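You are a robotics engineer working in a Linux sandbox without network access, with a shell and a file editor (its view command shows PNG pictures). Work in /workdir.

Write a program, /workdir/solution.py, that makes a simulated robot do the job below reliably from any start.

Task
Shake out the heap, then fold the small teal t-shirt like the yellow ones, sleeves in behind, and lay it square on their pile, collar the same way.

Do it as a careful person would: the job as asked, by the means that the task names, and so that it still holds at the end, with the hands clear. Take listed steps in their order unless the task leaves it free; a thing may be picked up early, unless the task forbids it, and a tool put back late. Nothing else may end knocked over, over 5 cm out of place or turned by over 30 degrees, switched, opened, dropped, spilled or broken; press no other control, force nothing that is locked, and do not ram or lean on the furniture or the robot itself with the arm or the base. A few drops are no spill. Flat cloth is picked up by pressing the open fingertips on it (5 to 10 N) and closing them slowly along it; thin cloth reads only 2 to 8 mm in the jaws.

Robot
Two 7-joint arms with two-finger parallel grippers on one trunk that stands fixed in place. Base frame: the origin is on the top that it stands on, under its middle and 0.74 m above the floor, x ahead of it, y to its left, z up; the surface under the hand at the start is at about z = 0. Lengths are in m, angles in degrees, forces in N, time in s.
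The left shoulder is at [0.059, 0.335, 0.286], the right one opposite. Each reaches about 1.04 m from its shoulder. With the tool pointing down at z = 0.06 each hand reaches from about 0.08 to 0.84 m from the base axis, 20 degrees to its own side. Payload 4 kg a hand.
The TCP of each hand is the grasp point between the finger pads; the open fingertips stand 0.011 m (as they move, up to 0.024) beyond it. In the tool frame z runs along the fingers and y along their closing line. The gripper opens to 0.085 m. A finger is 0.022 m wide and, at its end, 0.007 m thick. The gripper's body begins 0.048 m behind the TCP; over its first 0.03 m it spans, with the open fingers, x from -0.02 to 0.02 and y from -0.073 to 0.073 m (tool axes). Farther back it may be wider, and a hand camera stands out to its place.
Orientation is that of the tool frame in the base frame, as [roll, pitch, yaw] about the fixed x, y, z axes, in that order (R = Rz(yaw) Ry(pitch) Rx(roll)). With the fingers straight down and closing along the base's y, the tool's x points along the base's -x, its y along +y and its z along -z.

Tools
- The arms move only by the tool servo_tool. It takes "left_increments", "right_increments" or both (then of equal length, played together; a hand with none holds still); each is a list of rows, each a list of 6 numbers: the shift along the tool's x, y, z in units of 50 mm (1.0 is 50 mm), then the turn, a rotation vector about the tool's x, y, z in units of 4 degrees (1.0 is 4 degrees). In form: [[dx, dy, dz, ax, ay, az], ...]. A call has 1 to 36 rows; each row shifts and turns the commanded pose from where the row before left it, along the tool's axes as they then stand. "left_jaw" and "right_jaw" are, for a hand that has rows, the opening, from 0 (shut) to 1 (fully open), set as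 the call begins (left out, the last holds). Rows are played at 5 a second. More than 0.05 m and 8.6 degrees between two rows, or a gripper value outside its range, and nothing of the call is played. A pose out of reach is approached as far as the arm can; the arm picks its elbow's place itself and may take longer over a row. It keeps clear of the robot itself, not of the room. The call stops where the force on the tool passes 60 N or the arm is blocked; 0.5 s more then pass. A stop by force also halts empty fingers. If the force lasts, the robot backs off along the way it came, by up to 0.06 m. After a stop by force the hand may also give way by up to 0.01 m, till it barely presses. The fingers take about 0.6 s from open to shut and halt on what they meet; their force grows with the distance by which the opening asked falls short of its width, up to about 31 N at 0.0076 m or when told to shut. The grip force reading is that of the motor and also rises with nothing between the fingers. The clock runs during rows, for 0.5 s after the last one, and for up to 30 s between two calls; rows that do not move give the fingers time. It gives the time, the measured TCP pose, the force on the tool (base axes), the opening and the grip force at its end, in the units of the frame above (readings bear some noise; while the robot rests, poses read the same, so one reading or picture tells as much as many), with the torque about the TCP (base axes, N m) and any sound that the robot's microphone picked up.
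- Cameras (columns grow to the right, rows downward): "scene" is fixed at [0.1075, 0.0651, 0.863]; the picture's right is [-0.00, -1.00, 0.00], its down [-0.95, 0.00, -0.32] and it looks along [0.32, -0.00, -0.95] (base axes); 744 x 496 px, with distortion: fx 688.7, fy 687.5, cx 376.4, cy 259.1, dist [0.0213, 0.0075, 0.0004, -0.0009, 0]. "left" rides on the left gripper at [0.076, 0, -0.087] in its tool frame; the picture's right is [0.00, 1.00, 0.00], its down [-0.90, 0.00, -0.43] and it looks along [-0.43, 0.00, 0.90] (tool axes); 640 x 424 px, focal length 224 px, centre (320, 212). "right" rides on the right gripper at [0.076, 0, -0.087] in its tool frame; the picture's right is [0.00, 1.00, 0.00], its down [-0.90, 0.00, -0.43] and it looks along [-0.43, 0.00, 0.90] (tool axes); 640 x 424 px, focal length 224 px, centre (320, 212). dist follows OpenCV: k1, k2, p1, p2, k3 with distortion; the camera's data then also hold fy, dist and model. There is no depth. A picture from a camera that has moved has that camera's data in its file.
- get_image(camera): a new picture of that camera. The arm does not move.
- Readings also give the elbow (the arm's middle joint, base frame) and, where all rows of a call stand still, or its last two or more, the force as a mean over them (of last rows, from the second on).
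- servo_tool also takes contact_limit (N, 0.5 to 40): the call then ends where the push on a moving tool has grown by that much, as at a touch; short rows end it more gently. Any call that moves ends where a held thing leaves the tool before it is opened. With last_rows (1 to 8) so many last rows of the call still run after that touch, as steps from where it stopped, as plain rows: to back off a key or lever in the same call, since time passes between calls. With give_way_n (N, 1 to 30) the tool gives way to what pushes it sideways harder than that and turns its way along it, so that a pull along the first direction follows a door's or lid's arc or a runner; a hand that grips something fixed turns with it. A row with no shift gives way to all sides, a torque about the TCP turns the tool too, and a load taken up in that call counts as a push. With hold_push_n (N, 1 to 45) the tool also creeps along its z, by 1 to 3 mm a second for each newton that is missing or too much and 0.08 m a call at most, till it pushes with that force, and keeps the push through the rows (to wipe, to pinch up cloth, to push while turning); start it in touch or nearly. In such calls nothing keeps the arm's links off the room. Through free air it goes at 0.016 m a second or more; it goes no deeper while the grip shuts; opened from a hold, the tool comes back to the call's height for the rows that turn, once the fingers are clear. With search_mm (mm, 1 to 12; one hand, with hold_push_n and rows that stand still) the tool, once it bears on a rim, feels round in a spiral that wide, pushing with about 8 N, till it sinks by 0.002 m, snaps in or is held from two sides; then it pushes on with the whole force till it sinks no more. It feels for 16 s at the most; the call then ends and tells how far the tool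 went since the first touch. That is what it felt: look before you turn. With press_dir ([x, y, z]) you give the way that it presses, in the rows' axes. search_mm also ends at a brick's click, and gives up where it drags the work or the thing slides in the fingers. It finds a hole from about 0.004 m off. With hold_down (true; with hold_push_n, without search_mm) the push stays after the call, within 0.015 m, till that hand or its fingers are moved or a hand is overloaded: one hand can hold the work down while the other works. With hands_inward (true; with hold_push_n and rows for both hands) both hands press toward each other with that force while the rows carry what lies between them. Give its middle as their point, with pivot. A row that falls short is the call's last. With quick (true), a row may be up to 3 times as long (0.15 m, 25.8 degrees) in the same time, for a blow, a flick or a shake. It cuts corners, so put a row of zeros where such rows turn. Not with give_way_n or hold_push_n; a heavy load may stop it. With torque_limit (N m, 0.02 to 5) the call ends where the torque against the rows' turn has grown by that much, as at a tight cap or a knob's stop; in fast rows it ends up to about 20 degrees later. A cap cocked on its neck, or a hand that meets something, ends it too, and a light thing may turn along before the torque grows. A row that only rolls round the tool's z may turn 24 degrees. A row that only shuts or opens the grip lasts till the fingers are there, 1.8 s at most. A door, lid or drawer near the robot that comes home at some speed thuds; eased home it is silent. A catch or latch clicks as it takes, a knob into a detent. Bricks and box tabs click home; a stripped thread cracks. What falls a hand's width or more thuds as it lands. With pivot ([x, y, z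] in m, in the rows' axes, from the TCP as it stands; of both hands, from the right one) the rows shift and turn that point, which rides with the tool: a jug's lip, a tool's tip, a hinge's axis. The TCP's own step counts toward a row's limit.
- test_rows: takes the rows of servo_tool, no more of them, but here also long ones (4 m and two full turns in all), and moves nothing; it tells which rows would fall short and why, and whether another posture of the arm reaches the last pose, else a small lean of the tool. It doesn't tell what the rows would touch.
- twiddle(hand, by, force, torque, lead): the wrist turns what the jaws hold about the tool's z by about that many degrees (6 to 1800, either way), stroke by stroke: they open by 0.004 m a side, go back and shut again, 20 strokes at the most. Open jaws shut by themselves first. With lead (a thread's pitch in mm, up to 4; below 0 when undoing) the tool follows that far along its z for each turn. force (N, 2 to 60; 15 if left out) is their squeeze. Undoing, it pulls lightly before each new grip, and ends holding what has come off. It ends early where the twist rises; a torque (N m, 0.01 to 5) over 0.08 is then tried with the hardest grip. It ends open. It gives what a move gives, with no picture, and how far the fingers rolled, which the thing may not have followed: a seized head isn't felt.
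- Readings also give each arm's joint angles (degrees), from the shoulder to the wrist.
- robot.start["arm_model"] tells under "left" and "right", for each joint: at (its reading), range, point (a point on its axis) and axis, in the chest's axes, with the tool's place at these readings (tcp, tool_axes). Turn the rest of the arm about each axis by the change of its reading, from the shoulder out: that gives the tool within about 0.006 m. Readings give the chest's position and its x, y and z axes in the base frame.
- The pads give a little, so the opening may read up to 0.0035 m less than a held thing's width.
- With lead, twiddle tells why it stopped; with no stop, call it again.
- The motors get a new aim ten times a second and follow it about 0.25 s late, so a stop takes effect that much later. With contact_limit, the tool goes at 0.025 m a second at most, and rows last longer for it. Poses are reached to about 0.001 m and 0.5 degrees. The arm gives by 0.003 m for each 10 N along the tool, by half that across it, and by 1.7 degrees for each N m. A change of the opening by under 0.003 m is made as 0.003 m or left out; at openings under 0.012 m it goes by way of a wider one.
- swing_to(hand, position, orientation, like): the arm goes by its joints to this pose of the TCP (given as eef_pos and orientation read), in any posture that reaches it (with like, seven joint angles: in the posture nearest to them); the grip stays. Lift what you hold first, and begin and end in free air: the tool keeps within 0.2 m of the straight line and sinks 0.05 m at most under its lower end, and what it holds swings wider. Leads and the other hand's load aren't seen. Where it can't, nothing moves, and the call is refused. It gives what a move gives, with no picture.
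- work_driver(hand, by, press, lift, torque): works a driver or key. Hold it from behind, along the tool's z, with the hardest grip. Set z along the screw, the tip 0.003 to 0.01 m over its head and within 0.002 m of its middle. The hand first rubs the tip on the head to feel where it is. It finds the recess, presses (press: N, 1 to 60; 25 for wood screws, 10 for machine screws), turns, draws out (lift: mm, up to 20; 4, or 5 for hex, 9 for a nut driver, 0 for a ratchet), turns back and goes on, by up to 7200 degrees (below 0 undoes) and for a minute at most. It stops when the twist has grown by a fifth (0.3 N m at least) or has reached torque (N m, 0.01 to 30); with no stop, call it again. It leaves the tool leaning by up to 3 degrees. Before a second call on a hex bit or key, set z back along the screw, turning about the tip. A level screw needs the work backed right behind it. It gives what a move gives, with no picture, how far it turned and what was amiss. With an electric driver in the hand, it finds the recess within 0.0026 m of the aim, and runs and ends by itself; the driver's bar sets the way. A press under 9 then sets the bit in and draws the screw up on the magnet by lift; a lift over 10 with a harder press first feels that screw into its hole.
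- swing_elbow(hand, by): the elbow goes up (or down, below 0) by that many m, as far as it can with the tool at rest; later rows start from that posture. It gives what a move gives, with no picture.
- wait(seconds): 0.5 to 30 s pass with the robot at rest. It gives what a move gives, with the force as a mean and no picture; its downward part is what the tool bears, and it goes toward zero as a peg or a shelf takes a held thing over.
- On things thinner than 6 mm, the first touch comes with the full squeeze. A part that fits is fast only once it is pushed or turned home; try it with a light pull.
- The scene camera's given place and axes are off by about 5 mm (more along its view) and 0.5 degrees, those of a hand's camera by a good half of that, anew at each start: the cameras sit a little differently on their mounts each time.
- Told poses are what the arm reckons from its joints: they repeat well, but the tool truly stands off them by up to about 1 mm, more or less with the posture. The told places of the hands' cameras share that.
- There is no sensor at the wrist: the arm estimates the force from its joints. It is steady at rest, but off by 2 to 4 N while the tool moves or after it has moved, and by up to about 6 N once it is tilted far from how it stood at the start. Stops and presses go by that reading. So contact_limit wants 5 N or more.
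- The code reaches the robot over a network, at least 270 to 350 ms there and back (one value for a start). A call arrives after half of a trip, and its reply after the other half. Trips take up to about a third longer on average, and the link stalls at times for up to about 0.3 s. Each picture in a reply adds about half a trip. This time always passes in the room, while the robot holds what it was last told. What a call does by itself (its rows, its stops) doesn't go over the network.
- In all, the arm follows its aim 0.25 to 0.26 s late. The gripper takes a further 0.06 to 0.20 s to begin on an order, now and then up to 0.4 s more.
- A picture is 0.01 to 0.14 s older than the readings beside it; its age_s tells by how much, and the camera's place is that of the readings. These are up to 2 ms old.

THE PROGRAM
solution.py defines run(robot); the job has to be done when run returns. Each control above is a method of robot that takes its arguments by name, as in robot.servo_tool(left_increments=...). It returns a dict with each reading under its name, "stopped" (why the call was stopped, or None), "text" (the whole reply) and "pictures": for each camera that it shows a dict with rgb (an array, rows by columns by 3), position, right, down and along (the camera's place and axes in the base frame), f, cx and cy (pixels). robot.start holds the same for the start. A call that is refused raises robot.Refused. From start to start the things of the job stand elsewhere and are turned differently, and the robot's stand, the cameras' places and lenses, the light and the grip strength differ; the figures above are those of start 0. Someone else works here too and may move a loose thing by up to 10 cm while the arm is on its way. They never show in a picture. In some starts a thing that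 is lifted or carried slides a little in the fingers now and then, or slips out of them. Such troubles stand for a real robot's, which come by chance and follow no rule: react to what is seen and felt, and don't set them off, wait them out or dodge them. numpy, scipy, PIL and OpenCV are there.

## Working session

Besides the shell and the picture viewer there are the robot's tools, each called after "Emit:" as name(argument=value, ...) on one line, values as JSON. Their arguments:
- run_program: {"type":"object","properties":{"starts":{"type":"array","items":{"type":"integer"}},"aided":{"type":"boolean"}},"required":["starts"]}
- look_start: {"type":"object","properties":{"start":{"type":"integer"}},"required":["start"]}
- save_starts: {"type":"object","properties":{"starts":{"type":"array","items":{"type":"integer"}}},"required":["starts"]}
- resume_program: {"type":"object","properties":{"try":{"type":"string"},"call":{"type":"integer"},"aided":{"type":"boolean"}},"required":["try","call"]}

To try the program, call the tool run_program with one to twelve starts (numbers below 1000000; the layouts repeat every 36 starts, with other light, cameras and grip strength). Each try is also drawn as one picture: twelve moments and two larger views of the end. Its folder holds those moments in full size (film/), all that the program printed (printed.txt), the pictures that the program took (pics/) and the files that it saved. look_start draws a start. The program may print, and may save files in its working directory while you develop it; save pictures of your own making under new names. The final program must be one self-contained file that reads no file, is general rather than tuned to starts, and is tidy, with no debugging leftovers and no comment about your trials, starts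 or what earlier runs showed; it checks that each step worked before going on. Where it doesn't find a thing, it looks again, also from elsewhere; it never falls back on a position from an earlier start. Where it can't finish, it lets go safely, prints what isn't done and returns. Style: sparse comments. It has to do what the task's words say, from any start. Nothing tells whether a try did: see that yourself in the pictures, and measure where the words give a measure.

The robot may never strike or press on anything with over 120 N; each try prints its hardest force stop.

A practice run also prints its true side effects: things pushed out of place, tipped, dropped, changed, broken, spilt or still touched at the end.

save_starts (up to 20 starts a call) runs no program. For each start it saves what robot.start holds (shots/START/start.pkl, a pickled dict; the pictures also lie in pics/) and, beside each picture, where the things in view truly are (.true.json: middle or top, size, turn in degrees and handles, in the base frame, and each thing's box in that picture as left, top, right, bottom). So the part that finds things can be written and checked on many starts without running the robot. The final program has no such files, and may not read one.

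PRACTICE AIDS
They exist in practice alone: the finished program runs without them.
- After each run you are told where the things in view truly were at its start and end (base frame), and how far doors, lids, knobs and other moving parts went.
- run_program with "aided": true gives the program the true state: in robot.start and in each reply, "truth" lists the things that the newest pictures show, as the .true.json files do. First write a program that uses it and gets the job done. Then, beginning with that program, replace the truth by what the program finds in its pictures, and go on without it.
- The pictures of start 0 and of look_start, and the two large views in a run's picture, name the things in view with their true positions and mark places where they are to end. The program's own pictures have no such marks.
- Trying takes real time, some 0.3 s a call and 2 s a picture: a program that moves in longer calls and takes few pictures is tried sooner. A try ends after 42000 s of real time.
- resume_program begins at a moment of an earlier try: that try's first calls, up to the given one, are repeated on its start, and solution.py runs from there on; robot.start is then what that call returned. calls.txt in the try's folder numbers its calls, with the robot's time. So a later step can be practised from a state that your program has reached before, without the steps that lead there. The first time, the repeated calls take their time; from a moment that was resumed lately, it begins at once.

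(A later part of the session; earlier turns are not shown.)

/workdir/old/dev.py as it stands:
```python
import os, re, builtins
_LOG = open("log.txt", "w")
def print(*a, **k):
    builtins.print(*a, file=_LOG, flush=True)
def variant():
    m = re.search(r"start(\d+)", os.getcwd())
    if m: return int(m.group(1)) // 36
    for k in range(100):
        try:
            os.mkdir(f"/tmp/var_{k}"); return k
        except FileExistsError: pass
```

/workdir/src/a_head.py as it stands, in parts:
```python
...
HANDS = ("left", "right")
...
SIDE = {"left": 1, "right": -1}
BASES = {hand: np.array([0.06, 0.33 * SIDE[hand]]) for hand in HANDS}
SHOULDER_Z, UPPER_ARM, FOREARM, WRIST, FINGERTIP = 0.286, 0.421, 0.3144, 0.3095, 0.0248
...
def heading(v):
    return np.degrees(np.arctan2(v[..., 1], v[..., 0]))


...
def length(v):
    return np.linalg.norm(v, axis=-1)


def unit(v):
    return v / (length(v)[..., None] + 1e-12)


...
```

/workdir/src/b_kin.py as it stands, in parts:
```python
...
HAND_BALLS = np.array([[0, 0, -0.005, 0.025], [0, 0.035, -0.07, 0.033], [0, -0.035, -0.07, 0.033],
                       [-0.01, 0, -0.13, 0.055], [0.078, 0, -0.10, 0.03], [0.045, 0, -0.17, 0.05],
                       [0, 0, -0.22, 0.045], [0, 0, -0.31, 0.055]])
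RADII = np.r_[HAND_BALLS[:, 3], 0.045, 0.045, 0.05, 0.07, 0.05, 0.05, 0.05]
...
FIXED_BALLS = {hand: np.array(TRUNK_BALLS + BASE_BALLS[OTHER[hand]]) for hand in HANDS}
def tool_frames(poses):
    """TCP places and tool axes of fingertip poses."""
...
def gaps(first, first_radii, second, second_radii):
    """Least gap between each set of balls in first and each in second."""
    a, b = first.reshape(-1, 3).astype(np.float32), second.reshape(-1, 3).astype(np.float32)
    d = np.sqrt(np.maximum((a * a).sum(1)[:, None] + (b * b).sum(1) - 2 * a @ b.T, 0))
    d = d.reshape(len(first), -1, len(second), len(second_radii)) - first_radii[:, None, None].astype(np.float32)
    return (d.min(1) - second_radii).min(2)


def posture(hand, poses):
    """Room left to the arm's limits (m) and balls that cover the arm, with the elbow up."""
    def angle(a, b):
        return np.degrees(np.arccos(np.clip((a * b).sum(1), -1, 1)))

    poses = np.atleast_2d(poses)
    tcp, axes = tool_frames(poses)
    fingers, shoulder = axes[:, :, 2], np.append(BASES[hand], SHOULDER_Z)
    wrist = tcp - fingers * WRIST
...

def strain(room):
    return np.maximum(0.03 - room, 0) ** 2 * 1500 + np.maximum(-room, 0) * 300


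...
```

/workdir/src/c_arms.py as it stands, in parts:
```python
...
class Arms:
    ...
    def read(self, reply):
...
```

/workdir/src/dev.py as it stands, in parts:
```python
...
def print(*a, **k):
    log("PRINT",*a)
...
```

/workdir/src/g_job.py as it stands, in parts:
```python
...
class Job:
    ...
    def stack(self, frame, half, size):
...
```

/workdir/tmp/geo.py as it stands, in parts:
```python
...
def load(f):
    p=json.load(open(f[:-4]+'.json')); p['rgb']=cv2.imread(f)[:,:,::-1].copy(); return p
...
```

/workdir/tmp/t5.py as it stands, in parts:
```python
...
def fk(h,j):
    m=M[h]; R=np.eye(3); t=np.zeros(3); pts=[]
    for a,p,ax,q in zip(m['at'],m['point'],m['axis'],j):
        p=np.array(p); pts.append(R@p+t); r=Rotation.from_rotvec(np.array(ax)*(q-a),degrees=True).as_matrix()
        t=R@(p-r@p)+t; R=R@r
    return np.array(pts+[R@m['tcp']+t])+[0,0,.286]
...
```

```bash
cd /workdir && cat src/g_job.py src/dev.py
```

```text
# ---------------------------------------------------------------- the job

class Job:
    def __init__(self, robot):
        self.arms = Arms(robot)
        self.table = self.room = self.cloth = None
        self.last_grips = []

    # looking

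    def survey(self, x=0.47, y=0.25):
        self.arms.travel({hand: view_pose(hand, np.array([x, y * SIDE[hand]]), 0.62)[1] for hand in HANDS})
        return [self.arms.picture(hand) for hand in HANDS]

    def view(self, target, height, choice=0, turn=0):
        views = [(*view_pose(hand, target, height, turn), hand) for hand in HANDS]
        _, q, hand = sorted(views, key=lambda view: view[0] + 0.1 * length(target - BASES[view[2]]))[choice]
        self.arms.travel({hand: q, OTHER[hand]: aside(OTHER[hand])})
        return self.arms.picture(hand)

    def locate_pile(self, guess):
        evidence = 0
        for choice, height in ((0, 0.42), (1, 0.5)):
            evidence = evidence + pile_evidence(self.view(guess, height, choice), self.table)
            score, lead, pile = find_pile(evidence)
            log("pile", score, lead, pile)
            if score > 0.85 and lead > 0.12 and length(pile.origin - guess) < 0.06:
                return pile
            guess = pile.origin if score > 0.5 else guess
        raise Trouble("the pile was not found")

    def set_up(self):
        pictures = self.survey()
        self.table = find_table(pictures)
        evidence = sum(pile_evidence(picture, self.table) for picture in pictures)
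        evidence += pile_evidence(self.arms.picture("scene"), self.table, on_hand=False)
        self.room = Room(self.table, self.locate_pile(find_pile(evidence)[2].origin))
        self.cloth = max((Cloth(picture, self.table) for picture in pictures), key=lambda cloth: cloth.area)

    def look(self, target, height=0.62, z=0.005):
        for attempt in range(4):
            cloth = Cloth(self.view(target, height, attempt // 2), self.table, z)
            if not cloth.found:
                cloth = max((Cloth(picture, self.table, z) for picture in self.survey()), key=lambda cloth: cloth.area)
            elif (cloth.whole and length(cloth.middle - target) < 0.06) or attempt == 3:
                self.cloth = cloth
                return cloth
            if cloth.found:
                target, height = cloth.middle, height if cloth.whole else 0.66
        raise Trouble("the teal shirt was not found")

    def still_there(self, hand, place):
        rgb, seen = from_above(self.arms.picture(hand), 0.005)
        telling = seen & (length(GRID - place) < 0.05) & (np.abs(self.cloth.depth) > 0.01)
        wrong = (telling & ((tealness(rgb) > 0) != self.cloth.mask)).sum() * CELL ** 2
        log("still there", hand, wrong * 1e4)
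        return wrong < 3e-4

    # gripping

    def holding(self):
        return [hand for hand in HANDS if 0.0006 < self.arms.width(hand) < 0.02]

    def approach(self, poses, opening, hands=HANDS):
        self.arms.travel(shifted(poses, z=CLEAR_Z), opening)
        poses = {hand: poses[hand] for hand in hands}
        self.arms.move(shifted(poses, z=0.06), jaw=opening)
        if not all([self.still_there(hand, poses[hand][:2]) for hand in hands]):
            raise Trouble("the shirt is no longer where it was seen")
        self.arms.move(shifted(poses, z=0.02), shifted(poses, z=0.002))

    def pinch(self, poses, opening=0.03, hands=HANDS):
        self.approach(poses, opening, hands)
        self.arms.stay(2, hands=hands, hold_push_n=7)
        self.arms.stay(1, 0, hands, hold_push_n=7)
        if len(self.holding()) < len(hands):
            raise Trouble("the fingers closed on nothing")

    def let_go(self, opening=0.03):
        self.arms.stay(1, opening)
        self.arms.rise()

    def carry(self, holds, hands, **options):
        plan = plan_holds([held(self.arms.at, hands)] + holds, hands, at=self.arms.at)
        log("carry", plan.cost)
        self.arms.move(*sum(plan.legs[1:], []), **options)

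    # opening the shirt

    def lifting(self, grips, height, width):
        """The plan for taking up two places of the cloth, so that it hangs free, with room to be spread."""
        pull = 0.6 * (self.cloth.middle - np.mean(grips, 0))
        plans = []
        for hands, x in product(ORDERS, (0.34, 0.42)):
            facing = np.clip(wrap(heading((grips[0] - grips[1]) * SIDE[hands[0]]) - 90), -20, 20)
            site = Frame(np.array([x, 0.0]), facing)
            holds = [Hold(*grips, 0, UPRIGHT), Hold(*(grips + pull), 0.28, ANY_TILT)]
            holds += [hold_across(site, 0, SIDE[hands[0]] * span / 2, height) for span in (length(grips[0] - grips[1]), width)]
            plans.append((plan_holds(holds, hands, False).cost, holds, hands))
        return plan_holds(*min(plans, key=first)[1:])

    def spread(self, limit):
        """Draw the hands apart until the cloth is taut."""
        arms = self.arms
        line = unit(arms.at["left"][:2] - arms.at["right"][:2])

        def widen(by):
            arms.move({hand: q + pose(line * SIDE[hand] * by / 2, 0, 0) for hand, q in arms.at.items()})

        while True:
            tension = (arms.force("right") - arms.force("left"))[:2] @ line / 2
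            if tension > 2.4:
                widen(-min(0.005 * tension - 0.006, 0.025))
                return
            if self.span() > limit - 0.004:
                return
            widen(min(0.02 if tension > 1.3 else 0.03, limit - self.span()))

    def span(self):
        return length(self.arms.at["left"][:2] - self.arms.at["right"][:2])

    def facing(self):
        return along(heading(self.arms.at["left"][:2] - self.arms.at["right"][:2]) - 90)

    def shake(self):
        self.arms.play([shifted(self.arms.at, self.facing() * 0.055 * k) for k in (1, 1, -1, -1, 1, 1, -1, -1, 0, 0)])

    def lay(self, frame, hands, half, hang):
        holds = laying(frame, half, hang)
        self.carry([holds[0]._replace(z=hang + 0.04)] + holds, hands)
        self.last_grips = [self.arms.at[hand][:2] for hand in self.holding()]
        self.let_go()
        self.look(frame.world((hang / 2, 0)))

    def lay_out(self):
        holding = self.holding()
        half = self.span() / 2 if len(holding) == 2 else 0.15
        hang = 0.32 if half > 0.22 else 0.42
        cost, frame, hands = self.room.lay_site(self.arms.at, half, hang, holding)
        log("lay_out", cost, frame, hands, half)
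        self.lay(frame, hands, half, hang)

    def shake_out(self):
        """Take the cloth by two far corners, spread it, shake it and lay it out."""
        corners = [c for c in self.cloth.corners() if sample(self.room.for_fingers, c.place + c.inward * INSET)[0] > -0.012]
        pairs = []
        for p, q in combinations(corners, 2):
            repeats = sum(any(length(c.place - grip) < 0.06 for grip in self.last_grips) for c in (p, q))
            merit = length(p.place - q.place) + (min(p.turn, 80) + min(q.turn, 80)) / 2000 - 0.3 * (repeats == 2)
            pairs.append((-merit, np.array([c.place + c.inward * INSET for c in (p, q)])))
        plans = [(demerit, self.lifting(grips, 0.46, 0.54)) for demerit, grips in sorted(pairs, key=first)[:6]]
        log("pairs", [(round(d, 3), round(p.cost, 1)) for d, p in plans])
        _, plan = min(plans, key=lambda p: p[0] + max(p[1].cost - 8, 0) / 200)
        self.pinch(plan.legs[0][0])
        self.arms.move(*plan.legs[1], *plan.legs[2])
        self.spread(0.56)
        self.shake()
        self.lay_out()

    def front_side(self):
        """1 if the print of the hanging shirt faces ahead of the hands, -1 if it faces back."""
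        arms, start, facing = self.arms, self.arms.at, self.facing()
        options = []
        for side, twists, tilts in product((1, -1), product((-60, 0, 60), repeat=2), product((0, 15, 30), repeat=2)):
            poses, offsets = {}, []
            for hand, twist, tilt in zip(HANDS, twists, tilts):
                q, out = start[hand], facing * side * SIDE[hand]
                poses[hand] = pose(q[:2], q[2], q[3] + twist, q[4:] - out * (q[4:] @ out + tilt))
                offsets.append((tool_frames(poses[hand])[1][0] @ [0.076, 0, -0.11])[:2] @ out)
            options.append((path_strain([poses])[0] - 30 * sum(offsets), side, poses))
        _, side, poses = min(options, key=first)
        arms.move(poses)
        pictures = {hand: arms.picture(hand) for hand in HANDS}
        arms.picture("scene")
        arms.move(start)
        return true_front(self)

    def open_by_hem(self, frame, half):
        """Hang the shirt from its hem and lay it flat, face down."""
        grips = frame.world(mirrored([(INSET - 0.004, half - INSET + 0.003)]))
        sites = {hands: self.room.fold_site(hands) for hands in ORDERS}
        log("sites", sites)
        plan = self.lifting(grips, 0.48, 0.3)
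        log("hem plan", plan.cost, plan.hands)
        self.pinch(plan.legs[0][0])
        self.arms.move(*plan.legs[1], *plan.legs[2])
        self.spread(2 * (BODY_HALF - INSET) + 0.005)
        hands = ORDERS[self.front_side() > 0]
        cost, frame = sites[hands]
        self.lay(frame, hands, self.span() / 2, HEM_HANG)

    def open_out(self):
        for _ in range(5):
            hems = self.cloth.hems()
            log("hems", self.cloth.area, hems[:2])
            try:
                if hems and hems[0][0] < 2.5:
                    _, frame, half = hems[0]
                    flat = self.cloth.fit(frame, np.r_[HEM_MARKS, COLLAR_MARKS])
                    misfits = [self.cloth.misfit(flat, marks, 0.04).mean() for marks in (HEM_MARKS, COLLAR_MARKS)]
                    log("flat", flat, misfits, self.cloth.shows_print())
                    if max(misfits) < 0.008 and not self.cloth.shows_print():
                        return flat
                    self.open_by_hem(frame, half)
                else:
                    self.shake_out()
            except Trouble as trouble:
                log("TROUBLE", trouble)
                if self.holding() and self.arms.at[self.holding()[0]][2] > 0.2:
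                    self.lay_out()
                else:
                    self.let_go()
                    self.look(self.cloth.middle)
        raise Trouble("not opened")

    # folding

    def fold(self, holds, opening, arch):
        (a, b), (c, d) = holds[0][:2], holds[1][:2]
        plan = best_plan([holds[0], Hold((a + c) / 2, (b + d) / 2, arch * length(c - a), NEAR_UPRIGHT), holds[1]])
        log("fold", plan.cost, plan.hands, holds)
        keys = [leg[-1] for leg in plan.legs]
        self.pinch(keys[0], opening)
        ways = {hand: length(keys[2][hand][:2] - keys[0][hand][:2]) for hand in HANDS}
        path = []
        for angle in np.linspace(0, np.pi, max(9, int(max(ways.values()) / 0.022)))[1:]:
            weights = [max(np.cos(angle), 0), 1 - abs(np.cos(angle)), max(-np.cos(angle), 0)]
            path.append({hand: weights @ np.array([key[hand] for key in keys]) for hand in HANDS})
            for hand in HANDS:
                path[-1][hand][2] = holds[1].z * angle / np.pi + arch * ways[hand] * np.sin(angle)
        self.arms.move(*path)
        self.let_go()

    def fold_side(self, frame, side):
        cloth = self.cloth
        v = cloth.edge(frame, side, 0.025) - INSET
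        hem = (cloth.ends(frame, side * v)[0][0] + INSET, v)
        u = np.linspace(0.3, 0.35, 11)
        reach = np.minimum(cloth.edge(frame, side, u), cloth.edge(frame, side, u + 0.012))
        best = (reach + 0.6 * u).argmax()
        self.fold(side_fold(frame, side, hem, (u[best], reach[best] - INSET)), 0.03, 0.375)
        cloth = self.look(frame.world((BODY_LENGTH / 2, 0)))
        u = np.linspace(0.02, 0.38, 10)
        log("side", side, hem, reach[best], cloth.edge(frame, 1, u), cloth.edge(frame, -1, u), frame.local(cloth.fit(frame, COLLAR_MARKS).world((0.422, 0))))

    def stack(self, frame, half, size):
        self.room.pile = pile = self.locate_pile(self.room.pile.origin)
        grip = half - 0.022
        holds = [hold_across(frame, 0.01, grip, 0, SCOOP), hold_across(frame, 0.05, grip, 0.1), hold_across(frame, 0.1, grip, 0.29)]
        plan = best_plan(holds + onto_pile(pile, grip, size))
        log("stack", plan.cost, plan.hands)
        poses = plan.legs[0][0]
        for q in poses.values():
            q[2] = 0.032 * abs(tool_frames(q)[1][0, 2, 1]) - 0.004
        self.approach(poses, 0.05)
        self.arms.stay(1, 0)
        self.arms.move(*sum(plan.legs[1:5], []), step=0.03)
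        self.arms.move(*sum(plan.legs[5:], []), step=0.02)
        self.arms.stay(1, 0.04)
        away = -along(pile.angle)
        self.arms.move(shifted(self.arms.at, away * 0.015, 0.024), shifted(self.arms.at, away * 0.02, 0.1), step=0.025)
        cloth = self.look(pile.origin, 0.45, PILE_TOP + 0.01)
        rim = pile.local(cloth.rim)
        log("RESULT", rim.min(0), rim.max(0), cloth.area, cloth.shows_print())

    def run(self):
        self.set_up()
        self.look(self.cloth.middle, 0.45)
        frame = self.open_out()
        for side in (1, -1):
            self.fold_side(frame, side)
        frame, half, total = self.cloth.squared(frame, (0.03, 0.37))
        log("strip", frame, half, total)
        self.fold(half_fold(frame, half, total), 0.04, 0.35)
        cloth = self.look(frame.world((total - FOLDED_LENGTH / 2, 0)), 0.45, 0.01)
        frame, half, size = cloth.squared(frame, (total - 0.19, total - 0.06))
        log("packet", frame, half, size)
        self.stack(frame, half, size)


def run(robot):
    try:
        Job(robot).run()
    except Trouble as trouble:
        print("Not done:", trouble)
# ---- dev
import os, re, builtins, time, pickle, json
_LOG = open("log.txt", "w")
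def log(*a):
    builtins.print(*[np.round(x,3).tolist() if isinstance(x,(np.ndarray,np.floating,float)) else x for x in a], file=_LOG, flush=True)
def print(*a, **k):
    log("PRINT",*a)
def variant():
    return int(re.search(r"start(\d+)", os.getcwd()).group(1)) // 36
_play, _picture = Arms.play, Arms.picture
def _play2(s, path, jaw=None, **o):
    t0=time.time()
    try: _play(s,path,jaw,**o)
    finally:
        r=s.reply
        log("  servo",len(path),"jaw" if jaw is not None else "",jaw if jaw is not None else "","t",r["time_s"],"real %.0f"%(time.time()-t0),r["stopped"] or "",*[f'{h[0]}:{np.round(s.at[h][:3],3).tolist()}{np.round(s.at[h][3:]).astype(int).tolist()} F{r[h+"_contact_force"]} w{r[h+"_width"]} g{r[h+"_grip_force"]}'.replace(", ",",") for h in HANDS],*[l for l in r["text"].split("\n") if not l.startswith(("left_","right_","chest","time_s")) and "joints allow" not in l and "truth" not in l[:10]])
def _picture2(s,camera):
    rep=s.robot.get_image(camera=camera)
    s.truth=rep.get("truth",[])
    fs=sorted(f for f in os.listdir("pics") if f.endswith(".png")) if os.path.isdir("pics") else []
    log("  look",camera,fs[-1:] ,[(t["own_corners"],t["neck"],t["lies_open"],t["top_z"]) for t in s.truth if "teal" in t["name"]])
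    with open("looks.jsonl","a") as f: f.write(json.dumps(dict(camera=camera,file=fs[-1:],t=s.reply["time_s"],truth=s.truth,at={h:s.at[h].tolist() for h in HANDS},joints={h:s.reply[h+"_joint angles"] for h in HANDS}))+"\n")
    return rep["pictures"][camera]
Arms.play, Arms.picture = _play2, _picture2
def true_front(job):
    job.arms.picture("left")
    oc=np.array([t for t in job.arms.truth if "teal" in t["name"]][0]["own_corners"])
    left=job.arms.at["left"][:3]
    r=-1 if length(oc[1]-left)<length(oc[0]-left) else 1
    log("true_front",r)
    return r
```

```bash
cd /workdir && cat tmp/rows.py tmp/brief.py tmp/lib.py tmp/t5.py tmp/geo.py; ls runs | tail -30; nproc; free -g
```

```text
exec(open('tmp/lib.py').read())
# rows.py run size starts...
size=int(sys.argv[2]); rows=[]
for s in sys.argv[3:]:
    d=f'runs/{sys.argv[1]}_start{s}'; row=[]
    for l in open(d+'/looks.jsonl'):
        l=json.loads(l); c=l['camera']
        if c=='scene' or length(np.array(l['at'][OTHER[c]][:3])-aside(OTHER[c])[:3])>.03: continue
        p=L(d+'/pics/'+l['file'][0]); cl=Cloth(p,length(GRID-[.3,0])<.65)
        if not cl.found: continue
        aim=geo.ground({**p,'position':p['position']},[(320,135)])[0]
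        if length(aim-cl.middle)>.13: continue
        m=cl.middle; o=geo.ortho(p,m[0]-.3,m[0]+.3,m[1]-.3,m[1]+.3,.6/size)[:size,:size,::-1].copy()
        cv2.putText(o,f"{s}:{l['file'][0][:3]}",(2,12),0,.42,(0,0,0),1); row.append(o)
    rows.append(row)
n=1900//size; T=[]
for r in rows: T+=r[1:]
while len(T)%n: T.append(T[0]*0)
cv2.imwrite('tmp/a.jpg',np.vstack([np.hstack(T[i:i+n]) for i in range(0,len(T),n)]))
import sys,glob,re
pat=sys.argv[2] if len(sys.argv)>2 else 'TROUBLE|PRINT|RESULT'
w=int(sys.argv[3]) if len(sys.argv)>3 else 150
for d in sorted(glob.glob(f'runs/{sys.argv[1]}*'),key=lambda d:int(d.split('start')[1])):
    print('==',d.split('start')[1])
    for l in open(d+'/log.txt'):
        if re.match(pat,l):
            l=re.sub(r'np\.float64|array|Frame|origin=|angle=','',l); l=re.sub(r'(\.\d{3})\d+',r'\1',l); l=re.sub(r'[()]','',l); l=re.sub(r' *, *',',',l)
            print(' ',l.strip()[:w])
import sys,glob,time,json,pickle; sys.path.insert(0,'/workdir/tmp')
import geo,os
exec(''.join(open(f).read() for f in sorted(glob.glob('/workdir/src/[a-w]_*.py'))))
def L(f):
    p=geo.load(f)
    for k in ('position','right','down','along'): p[k]=np.array(p[k])
    return p
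exec(open('tmp/lib.py').read())
np.set_printoptions(precision=3,suppress=True,linewidth=200)
M=pickle.load(open('shots/0/start.pkl','rb'))['arm_model']
def fk(h,j):
    m=M[h]; R=np.eye(3); t=np.zeros(3); pts=[]
    for a,p,ax,q in zip(m['at'],m['point'],m['axis'],j):
        p=np.array(p); pts.append(R@p+t); r=Rotation.from_rotvec(np.array(ax)*(q-a),degrees=True).as_matrix()
        t=R@(p-r@p)+t; R=R@r
    return np.array(pts+[R@m['tcp']+t])+[0,0,.286]
def swivel(h,j):
    P=fk(h,j); s=np.append(BASES[h],.286); n=unit(P[5]-s); up=unit(np.array([0,0,1.])-n*n[2]); e=P[3]-s
    return np.degrees(np.arctan2(e@np.cross(up,n)*SIDE[h],e@up))
if __name__=='__main__':
  for s in (48,50,54,56,57,59):
    ls=[json.loads(l) for l in open(f'runs/015_start{s}/looks.jsonl')]
    seen=[];
    for l in ls:
        if not seen or l['t']!=seen[-1]['t']: seen.append(l)
    for h in HANDS: print(s,h,' '.join('%d'%swivel(h,l['joints'][h]) for l in seen))
  print([l['joints'] for l in seen[:1]])
import numpy as np,cv2
def project(p,P):
    P=np.asarray(P,float); d=P-np.asarray(p['position'])
    z=d@np.asarray(p['along']); x=d@np.asarray(p['right'])/z; y=d@np.asarray(p['down'])/z
    if p.get('dist') is not None:
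        k1,k2,p1,p2,k3=p['dist']; r=x*x+y*y; g=1+k1*r+k2*r*r+k3*r**3
        x,y=x*g+2*p1*x*y+p2*(r+2*x*x),y*g+p1*(r+2*y*y)+2*p2*x*y
        x=np.where(r>1.5,1e3,x)
    u=p['f']*x+p['cx']; v=p.get('fy',p['f'])*y+p['cy']
    return np.stack([np.where(z>0.01,u,-1e4),v],-1)
def ortho(p,x0=-0.3,x1=0.9,y0=-0.8,y1=0.9,res=0.003,z=0):
    xs=np.arange(x1,x0,-res); ys=np.arange(y1,y0,-res)
    X,Y=np.meshgrid(xs,ys,indexing='ij')
    uv=project(p,np.stack([X,Y,0*X+z],-1)).astype(np.float32)
    return cv2.remap(np.ascontiguousarray(p['rgb']),uv[...,0],uv[...,1],cv2.INTER_LINEAR)
import json
def load(f):
    p=json.load(open(f[:-4]+'.json')); p['rgb']=cv2.imread(f)[:,:,::-1].copy(); return p
def grid(o,x1,y1,res,step=0.05):
    o=o[:,:,::-1].copy()
    for x in np.arange(-1,1,step):
        v=int(round((x1-x)/res))
        if 0<=v<o.shape[0]: o[v,::4]=255; cv2.putText(o,'%.2f'%x,(2,v-2),0,.4,(0,0,0),1)
        u=int(round((y1-x)/res))
        if 0<=u<o.shape[1]: o[::4,u]=255; cv2.putText(o,'%.2f'%x,(u+2,12),0,.4,(0,0,0),1)
    return o
def ground(p,uv,z=0):
    uv=np.asarray(uv,float).reshape(-1,1,2)
    K=np.array([[p['f'],0,p['cx']],[0,p.get('fy',p['f']),p['cy']],[0,0,1]],float)
    n=cv2.undistortPoints(uv,K,np.array(p.get('dist') or [0]*5,float))[:,0]
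    d=n[:,:1]*p['right']+n[:,1:]*np.array(p['down'])+p['along']
    return (p['position']+d*((z-p['position'][2])/d[:,2:]))[:,:2]
def truth(s):
    t=sum((json.load(open(f'/workdir/shots/{s%36}/pics/000_{c}.true.json'))['things'] for c in ('scene','left','right')),[])
    return [x for x in t if 'teal' in x['name']][0], max([x for x in t if 'yellow' in x['name']],key=lambda x:x['centre'][2])
009_start0
010_start0
011_start0
012_start0
013_start0
014_start36
014_start37
014_start38
014_start39
014_start40
014_start41
014_start42
014_start43
014_start44
014_start45
014_start46
014_start47
015_start48
015_start49
015_start50
015_start51
015_start52
015_start53
015_start54
015_start55
015_start56
015_start57
015_start58
015_start59
016_start18
2
               total        used        free      shared  buff/cache   available
Mem:               3           0           3           0           0           3
Swap:              0           0           0
```

```bash
cd /workdir && python tmp/rows.py 015 200 48 49 50 51 52 53 54 55 56 57 58 59
```

```text
(no output)
```

View /workdir/tmp/a.jpg

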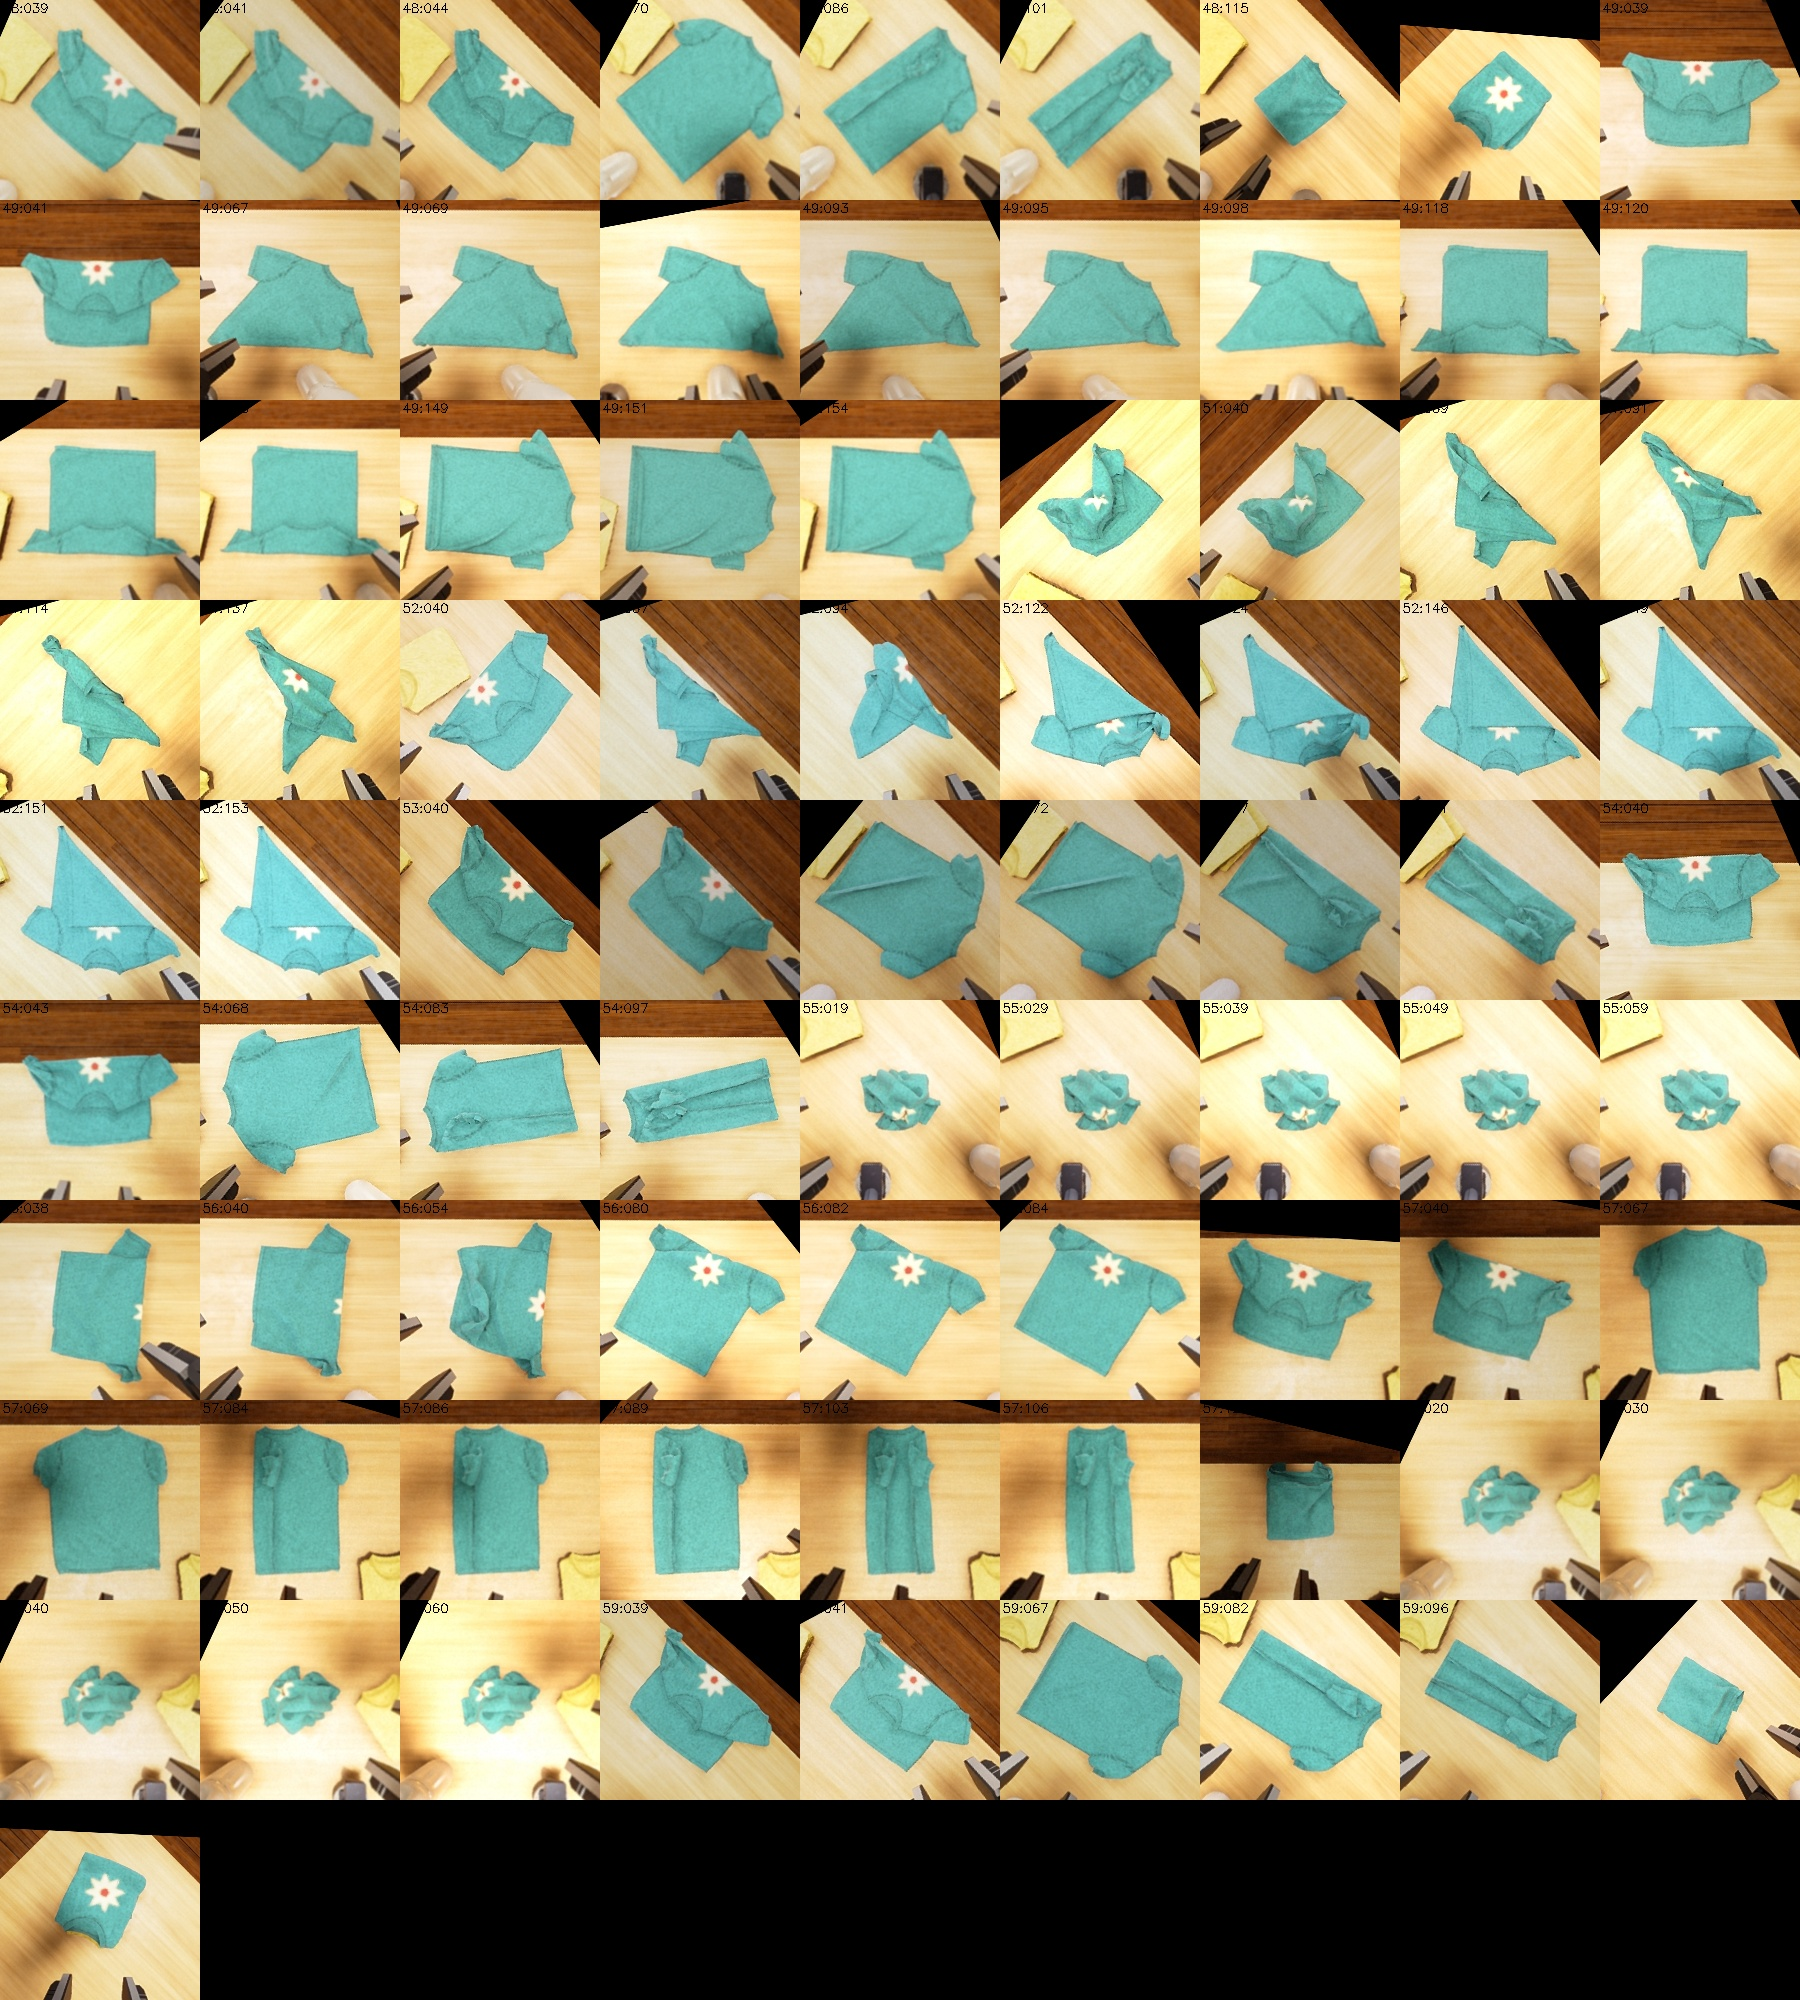

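```bash
cd /workdir && ls runs/015_start48 runs/015_start48/film; tail -1 runs/015_start48/looks.jsonl | python -c "
import json,sys
l=json.loads(sys.stdin.read())
for t in l['truth']: print({k:v for k,v in t.items() if k!='box'})
print(l['file'])"; tail -1 runs/015_start59/looks.jsonl | python -c "
import json,sys
l=json.loads(sys.stdin.read())
for t in l['truth']:
  if 'teal' in t['name']: print({k:v for k,v in t.items() if k!='box'})
print(l['file'])"; python -c "
import pickle
m=pickle.load(open('shots/0/start.pkl','rb'))['arm_model']
for h in m: print(h,m[h])"
```

```text
runs/015_start48:
calls.txt
film
film.png
log.txt
looks.jsonl
pics
printed.txt
solution.py

runs/015_start48/film:
00_0s.png
01_18s.png
02_34s.png
03_54s.png
04_79s.png
05_90s.png
06_110s.png
07_122s.png
08_145s.png
09_176s.png
10_196s.png
11_228s.png
{'name': 'small teal t-shirt', 'centre': [0.474, 0.296, 0.053], 'corners': [[0.452, 0.44, 0.056], [0.335, 0.274, 0.044], [0.479, 0.163, 0.055], [0.601, 0.295, 0.06]], 'top_z': 0.073, 'own_corners': [[0.343, 0.288, 0.058], [0.451, 0.406, 0.046], [0.481, 0.33, 0.06], [0.414, 0.294, 0.047]], 'lies_open': 0.3, 'neck': [0.39, 0.376, 0.043]}
{'name': 'folded yellow t-shirt', 'centre': [0.458, 0.301, 0.031], 'size': [0.189, 0.229, 0.021], 'yaw': 49.0, 'tilt': 0, 'foot_top_z': [0.021, 0.042]}
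['132_left.png']
{'name': 'small teal t-shirt', 'centre': [0.684, 0.293, 0.056], 'corners': [[0.624, 0.419, 0.054], [0.551, 0.268, 0.057], [0.739, 0.182, 0.056], [0.8, 0.339, 0.065]], 'top_z': 0.076, 'own_corners': [[0.572, 0.286, 0.05], [0.617, 0.377, 0.049], [0.678, 0.369, 0.064], [0.632, 0.227, 0.058]], 'lies_open': 0.27, 'neck': [0.586, 0.339, 0.044]}
['127_left.png']
left {'at': [-13.74, 10.66, -39.09, 89.72, 6.77, 81.96, 154.2], 'range': [[-175.0, 175.0], [-126.0, 126.0], [-175.0, 175.0], [2.0, 145.0], [-175.0, 175.0], [-117.0, 117.0], [-175.0, 175.0]], 'point': [[0.06, 0.33, -0.1283], [0.0587, 0.3352, 0.0], [0.095, 0.3507, 0.2068], [0.1302, 0.3542, 0.4143], [0.3133, 0.2586, 0.3861], [0.4077, 0.2127, 0.3714], [0.4078, 0.2125, 0.2039]], 'axis': [[0.0, 0.0, -1.0], [-0.2376, 0.9714, 0.0], [0.1797, 0.044, 0.9827], [0.4176, 0.9011, -0.1167], [0.8916, -0.4311, -0.1388], [0.4353, 0.9003, 0.0], [0.0009, -0.0004, -1.0]], 'slides': [False, False, False, False, False, False, False], 'tcp': [0.4079, 0.2124, 0.0619], 'tool_axes': [[-1.0, 0.0002, -0.0009], [0.0002, 1.0, -0.0004], [0.0009, -0.0004, -1.0]]}
right {'at': [5.63, 23.11, -35.43, 83.77, 13.53, 77.26, 138.31], 'range': [[-175.0, 175.0], [-126.0, 126.0], [-175.0, 175.0], [2.0, 145.0], [-175.0, 175.0], [-117.0, 117.0], [-175.0, 175.0]], 'point': [[0.06, -0.33, -0.1283], [0.0605, -0.3353, 0.0], [0.1433, -0.3336, 0.1935], [0.2216, -0.3207, 0.3885], [0.3693, -0.1802, 0.3445], [0.4462, -0.1111, 0.3213], [0.4465, -0.1108, 0.1539]], 'axis': [[0.0, 0.0, 1.0], [-0.0981, 0.9952, 0.0], [-0.3907, -0.0385, -0.9197], [-0.6105, 0.7586, 0.2276], [-0.7273, -0.6508, 0.2182], [-0.667, 0.7451, -0.0007], [-0.0023, -0.0011, 1.0]], 'slides': [False, False, False, False, False, False, False], 'tcp': [0.4468, -0.1106, 0.0118], 'tool_axes': [[-1.0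, -0.0025, -0.0023], [-0.0025, 1.0, 0.0011], [0.0023, 0.0011, -1.0]]}
```

```bash
cd /workdir && python - <<'E'
import cv2,numpy as np
T=[]
for s,f in ((48,'132_left'),(59,'127_left')):
    a=cv2.imread(f'runs/015_start{s}/pics/{f}.png')[40:240,210:430]
    T.append(cv2.resize(a,(550,500),interpolation=cv2.INTER_CUBIC))
    print(cv2.imread(f'runs/015_start{s}/film.png').shape)
cv2.imwrite('tmp/a.jpg',np.hstack(T))
E
```

```text
(1000, 1280, 3)
(1000, 1280, 3)
```

View /workdir/tmp/a.jpg

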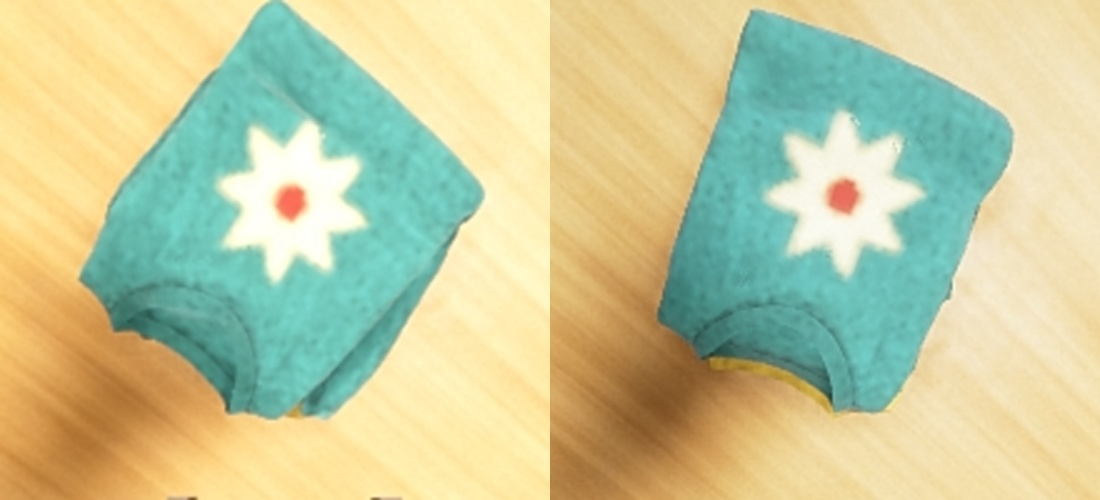

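```bash
cd /workdir && python - <<'E'
import re
s=open('src/b_kin.py').read()
a=s.index('def posture'); b=s.index('def strain')
new='''def elbow_up(hand, poses):
    """Joint angles, wrist and elbow of an arm that stays in one upright plane."""
    def angle(a, b, axis):
        return np.degrees(np.arctan2((np.cross(a, b) * axis).sum(1), (a * b).sum(1)))

    tcp, axes = tool_frames(poses)
    fingers, shoulder = axes[:, :, 2], np.append(BASES[hand], SHOULDER_Z)
    wrist = tcp - fingers * WRIST
    v = wrist - shoulder
    reach, out = length(v), unit(v * [1, 1, 0])
    cosine = (UPPER_ARM ** 2 + reach ** 2 - FOREARM ** 2) / (2 * UPPER_ARM * reach)
    rise = np.arcsin(v[:, 2] / reach) + np.arccos(np.clip(cosine, -1, 1))
    upper = out * np.cos(rise)[:, None] + np.outer(np.sin(rise), [0, 0, 1])
    elbow, normal = shoulder + UPPER_ARM * upper, out[:, [1, 0, 2]] * [-1, 1, 0]
    forearm = unit(wrist - elbow)
    hinge, side = unit(np.cross(forearm, fingers)), SIDE[hand]
    joints = [-side * heading(out), 90 - np.degrees(rise), 0 * rise, angle(upper, forearm, normal),
              side * angle(normal, hinge, forearm), angle(forearm, fingers, hinge),
              side * angle(np.cross(fingers, hinge), axes[:, :, 0], fingers)]
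    return np.array(joints), wrist, elbow


def posture(hand, poses):
    """Room left to the arm's limits (m) and balls that cover the arm."""
    poses, shoulder = np.atleast_2d(poses), np.append(BASES[hand], SHOULDER_Z)
    tcp, axes = tool_frames(poses)
    joints, wrist, elbow = elbow_up(hand, poses)
    j5, j6, j7 = np.abs(joints[4:])
    reach, radius = length(wrist - shoulder), length(wrist[:, :2] - BASES[hand])
    wound = np.abs(poses[:, 3] - heading(poses[:, :2] - BASES[hand]))
    balls = tcp[:, None] + HAND_BALLS[:, :3] @ axes.transpose(0, 2, 1)
    to_base = (length(balls[:, :, :2] - BASES[hand]) - HAND_BALLS[:, 3]).min(1) - 0.07
    to_table = (balls[:, 1:, 2] - HAND_BALLS[1:, 3]).min(1) - 0.025
    links = [wrist + (elbow - wrist) * t for t in (0.25, 0.5, 0.75, 1)]
    links += [elbow + (shoulder - elbow) * t for t in (0.25, 0.5, 0.75)]
    balls, fixed = np.concatenate([balls, np.stack(links, 1)], 1), FIXED_BALLS[hand]
    to_trunk = gaps(balls, RADII, fixed[None, :, :3], fixed[:, 3])[:, 0] - 0.01
    room = np.min([0.722 - reach, reach - 0.262, radius - 0.15, to_base, to_table, to_trunk, 0.002 * (112 - j6),
                   0.002 * (j6 - 10), 0.001 * (125 - j5), 0.001 * (150 - j7), 0.001 * (155 - wound)], 0)
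    return room, balls


'''
open('src/b_kin.py','w').write(s[:a]+new+s[b:])
E
python - <<'E'
exec(open('/workdir/tmp/t5.py').read().split("if __name__")[0].replace("tmp/lib","/workdir/tmp/lib").replace("shots/","/workdir/shots/"))
for h in HANDS:
  for q in ([.4,.1,.1,70,10,-20],[.3,-.1,.3,-60,-20,10]):
    j,w,e=elbow_up(h,np.array(q,float)); P=fk(h,j[:,0]); print(j[:,0],P[-1]-tool_frames(np.array(q,float))[0][0],P[3]-e[0])
E
cat src/x_t.py; grep -n -i -E "meet|short|limit|reach" runs/015_start5[0467]/log.txt | cut -c1-420 | head -12
```

```text
[ 23.515  20.031   0.    128.968 -47.181  19.441 -50.201] [-0.    -0.001 -0.   ] [ 0.002  0.005 -0.   ]
[ 53.914  41.967   0.     45.549 -10.88  112.19    3.72 ] [-0.001 -0.001 -0.   ] [ 0.004  0.003 -0.   ]
[62.439 50.662  0.    65.949 18.4   77.589  1.32 ] [-0.001  0.    -0.   ] [ 0.005 -0.003 -0.   ]
[ 26.987  12.461   0.     93.116 -17.828  88.245 -84.26 ] [-0.001  0.001 -0.   ] [ 0.002 -0.005 -0.   ]
def run(robot):
    a=Arms(robot)
    def el(tag): log(tag,a.reply["time_s"],*[(np.array(a.reply[h+"_elbow"])-posture(h,a.at[h])[1][0,11]) for h in HANDS],a.reply["left_joint angles"],a.reply["right_joint angles"])
    el("start")
    f=Frame(np.array([.416,-.364]),101)
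    plan=best_plan([hold_across(f,.012,.075,.14,UPRIGHT),hold_across(f,.39,.075,.14,NEAR_UPRIGHT)])
    for goal in ({h:aside(h) for h in HANDS},plan.legs[1][-1],plan.legs[0][0]):
        try: a.travel(goal)
        except Trouble as t: log(t)
        el("goal")
        for h in HANDS:
            try:
                r=robot.swing_elbow(hand=h,by=0.2); a.read(r); log([l for l in r["text"].split("\n") if not l.startswith(("left_","right_","chest","time_s"))])
            except robot.Refused as e: log("refused",e)
        el("swung")
    for rows in ([[0,0,-1,0,0,0]],[[0,0,-1,0,0,0],[0,0,-14,0,0,0]],[[-4,0,0,0,0,0]]):
        t0=time.time(); r=robot.test_rows(left_increments=rows,right_increments=rows); log(time.time()-t0,{k:v for k,v in r.items() if k!="pictures"})
runs/015_start50/log.txt:36:  servo 3   t 53.5 real 11  l:[0.156,-0.293,0.061][-1,-15,-15] F[0.7,3.6,-1.0] w0.0296 g0.0 r:[0.594,-0.293,0.09][0,0,0] F[2.0,1.4,-0.1] w0.0304 g0.1 left hand out of reach, approached as far as the arm can: row 2 (row 2: the arm would meet the other arm; short by 0.031 m and 0.0 degrees)
runs/015_start50/log.txt:37:TROUBLE a hand fell short of its aim
runs/015_start50/log.txt:39:  servo 2   t 55.6 real 1  l:[0.156,-0.292,0.076][-1,-15,-15] F[-0.3,0.0,1.2] w0.0296 g0.1 r:[0.594,-0.293,0.11][0,0,0] F[1.1,0.1,-0.9] w0.0304 g0.1 left hand out of reach, approached as far as the arm can: row 1 (row 1: the arm would meet the other arm; short by 0.019 m and 0.0 degrees)
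runs/015_start50/log.txt:40:PRINT Not done: a hand fell short of its aim
runs/015_start54/log.txt:105:  servo 8 jaw 0.04 t 177.2 real 2  l:[0.34,-0.346,0.151][-162,19,3] F[-1.5,-1.2,-2.8] w0.04 g0.1 r:[0.486,-0.338,0.128][11,0,0] F[-0.3,-0.3,0.2] w0.0404 g0.1 left hand out of reach, approached as far as the arm can: row 8 (row 8: joint 4 at its end (1 is at the shoulder); short by 0.032 m and 7.0 degrees)
runs/015_start56/log.txt:53:  servo 19   t 99.8 real 29  l:[0.246,-0.052,0.144][-6,0,0] F[-0.2,-0.3,-2.4] w0.0029 g33.0 r:[0.519,-0.087,0.17][-6,0,0] F[0.3,0.5,0.4] w0.0023 g32.2 left hand out of reach, approached as far as the arm can: row 5 (row 5: the arm would meet the other arm; short by 0.027 m and 0.0 degrees)
runs/015_start56/log.txt:54:TROUBLE a hand fell short of its aim
runs/015_start56/log.txt:114:  servo 34   t 192.2 real 58  l:[0.174,-0.109,0.458][138,8,-7] F[0.5,-0.3,-1.9] w0.0029 g4.6 r:[0.402,-0.309,0.459][141,11,-9] F[-0.7,0.8,2.3] w0.0039 g8.3 left hand out of reach, approached as far as the arm can: row 14 (row 14: joint 6, 7 at its end (1 is at the shoulder); short by 0.018 m and 3.0 degrees)
runs/015_start56/log.txt:115:TROUBLE a hand fell short of its aim
runs/015_start56/log.txt:118:  servo 44   t 203.6 real 101  l:[0.505,0.043,0.169][29,0,0] F[-1.5,0.0,-1.3] w0.0029 g4.5 r:[0.25,-0.121,0.156][32,0,0] F[1.9,1.5,-0.3] w0.0036 g7.6 left hand out of reach, approached as far as the arm can: row 1 (row 1: joint 1 at its end (1 is at the shoulder); short by 0.02 m and 0.0 degrees)
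runs/015_start56/log.txt:119:PRINT Not done: a hand fell short of its aim
runs/015_start57/log.txt:140:  servo 50   t 236.8 real 207 stopped in row 7 (left hand): the arm was blocked (arm near the other arm); the commanded pose is now the measured one l:[0.417,-0.131,0.289][-68,-10,-9] F[-1.1,0.3,0.0] w0.0061 g43.7 r:[0.361,0.005,0.289][-68,10,9] F[0.3,-3.0,-2.0] w0.0051 g43.9 left hand out of reach, approached as far as the arm can: row 7 (row 7: the arm would meet the other arm; short by
```

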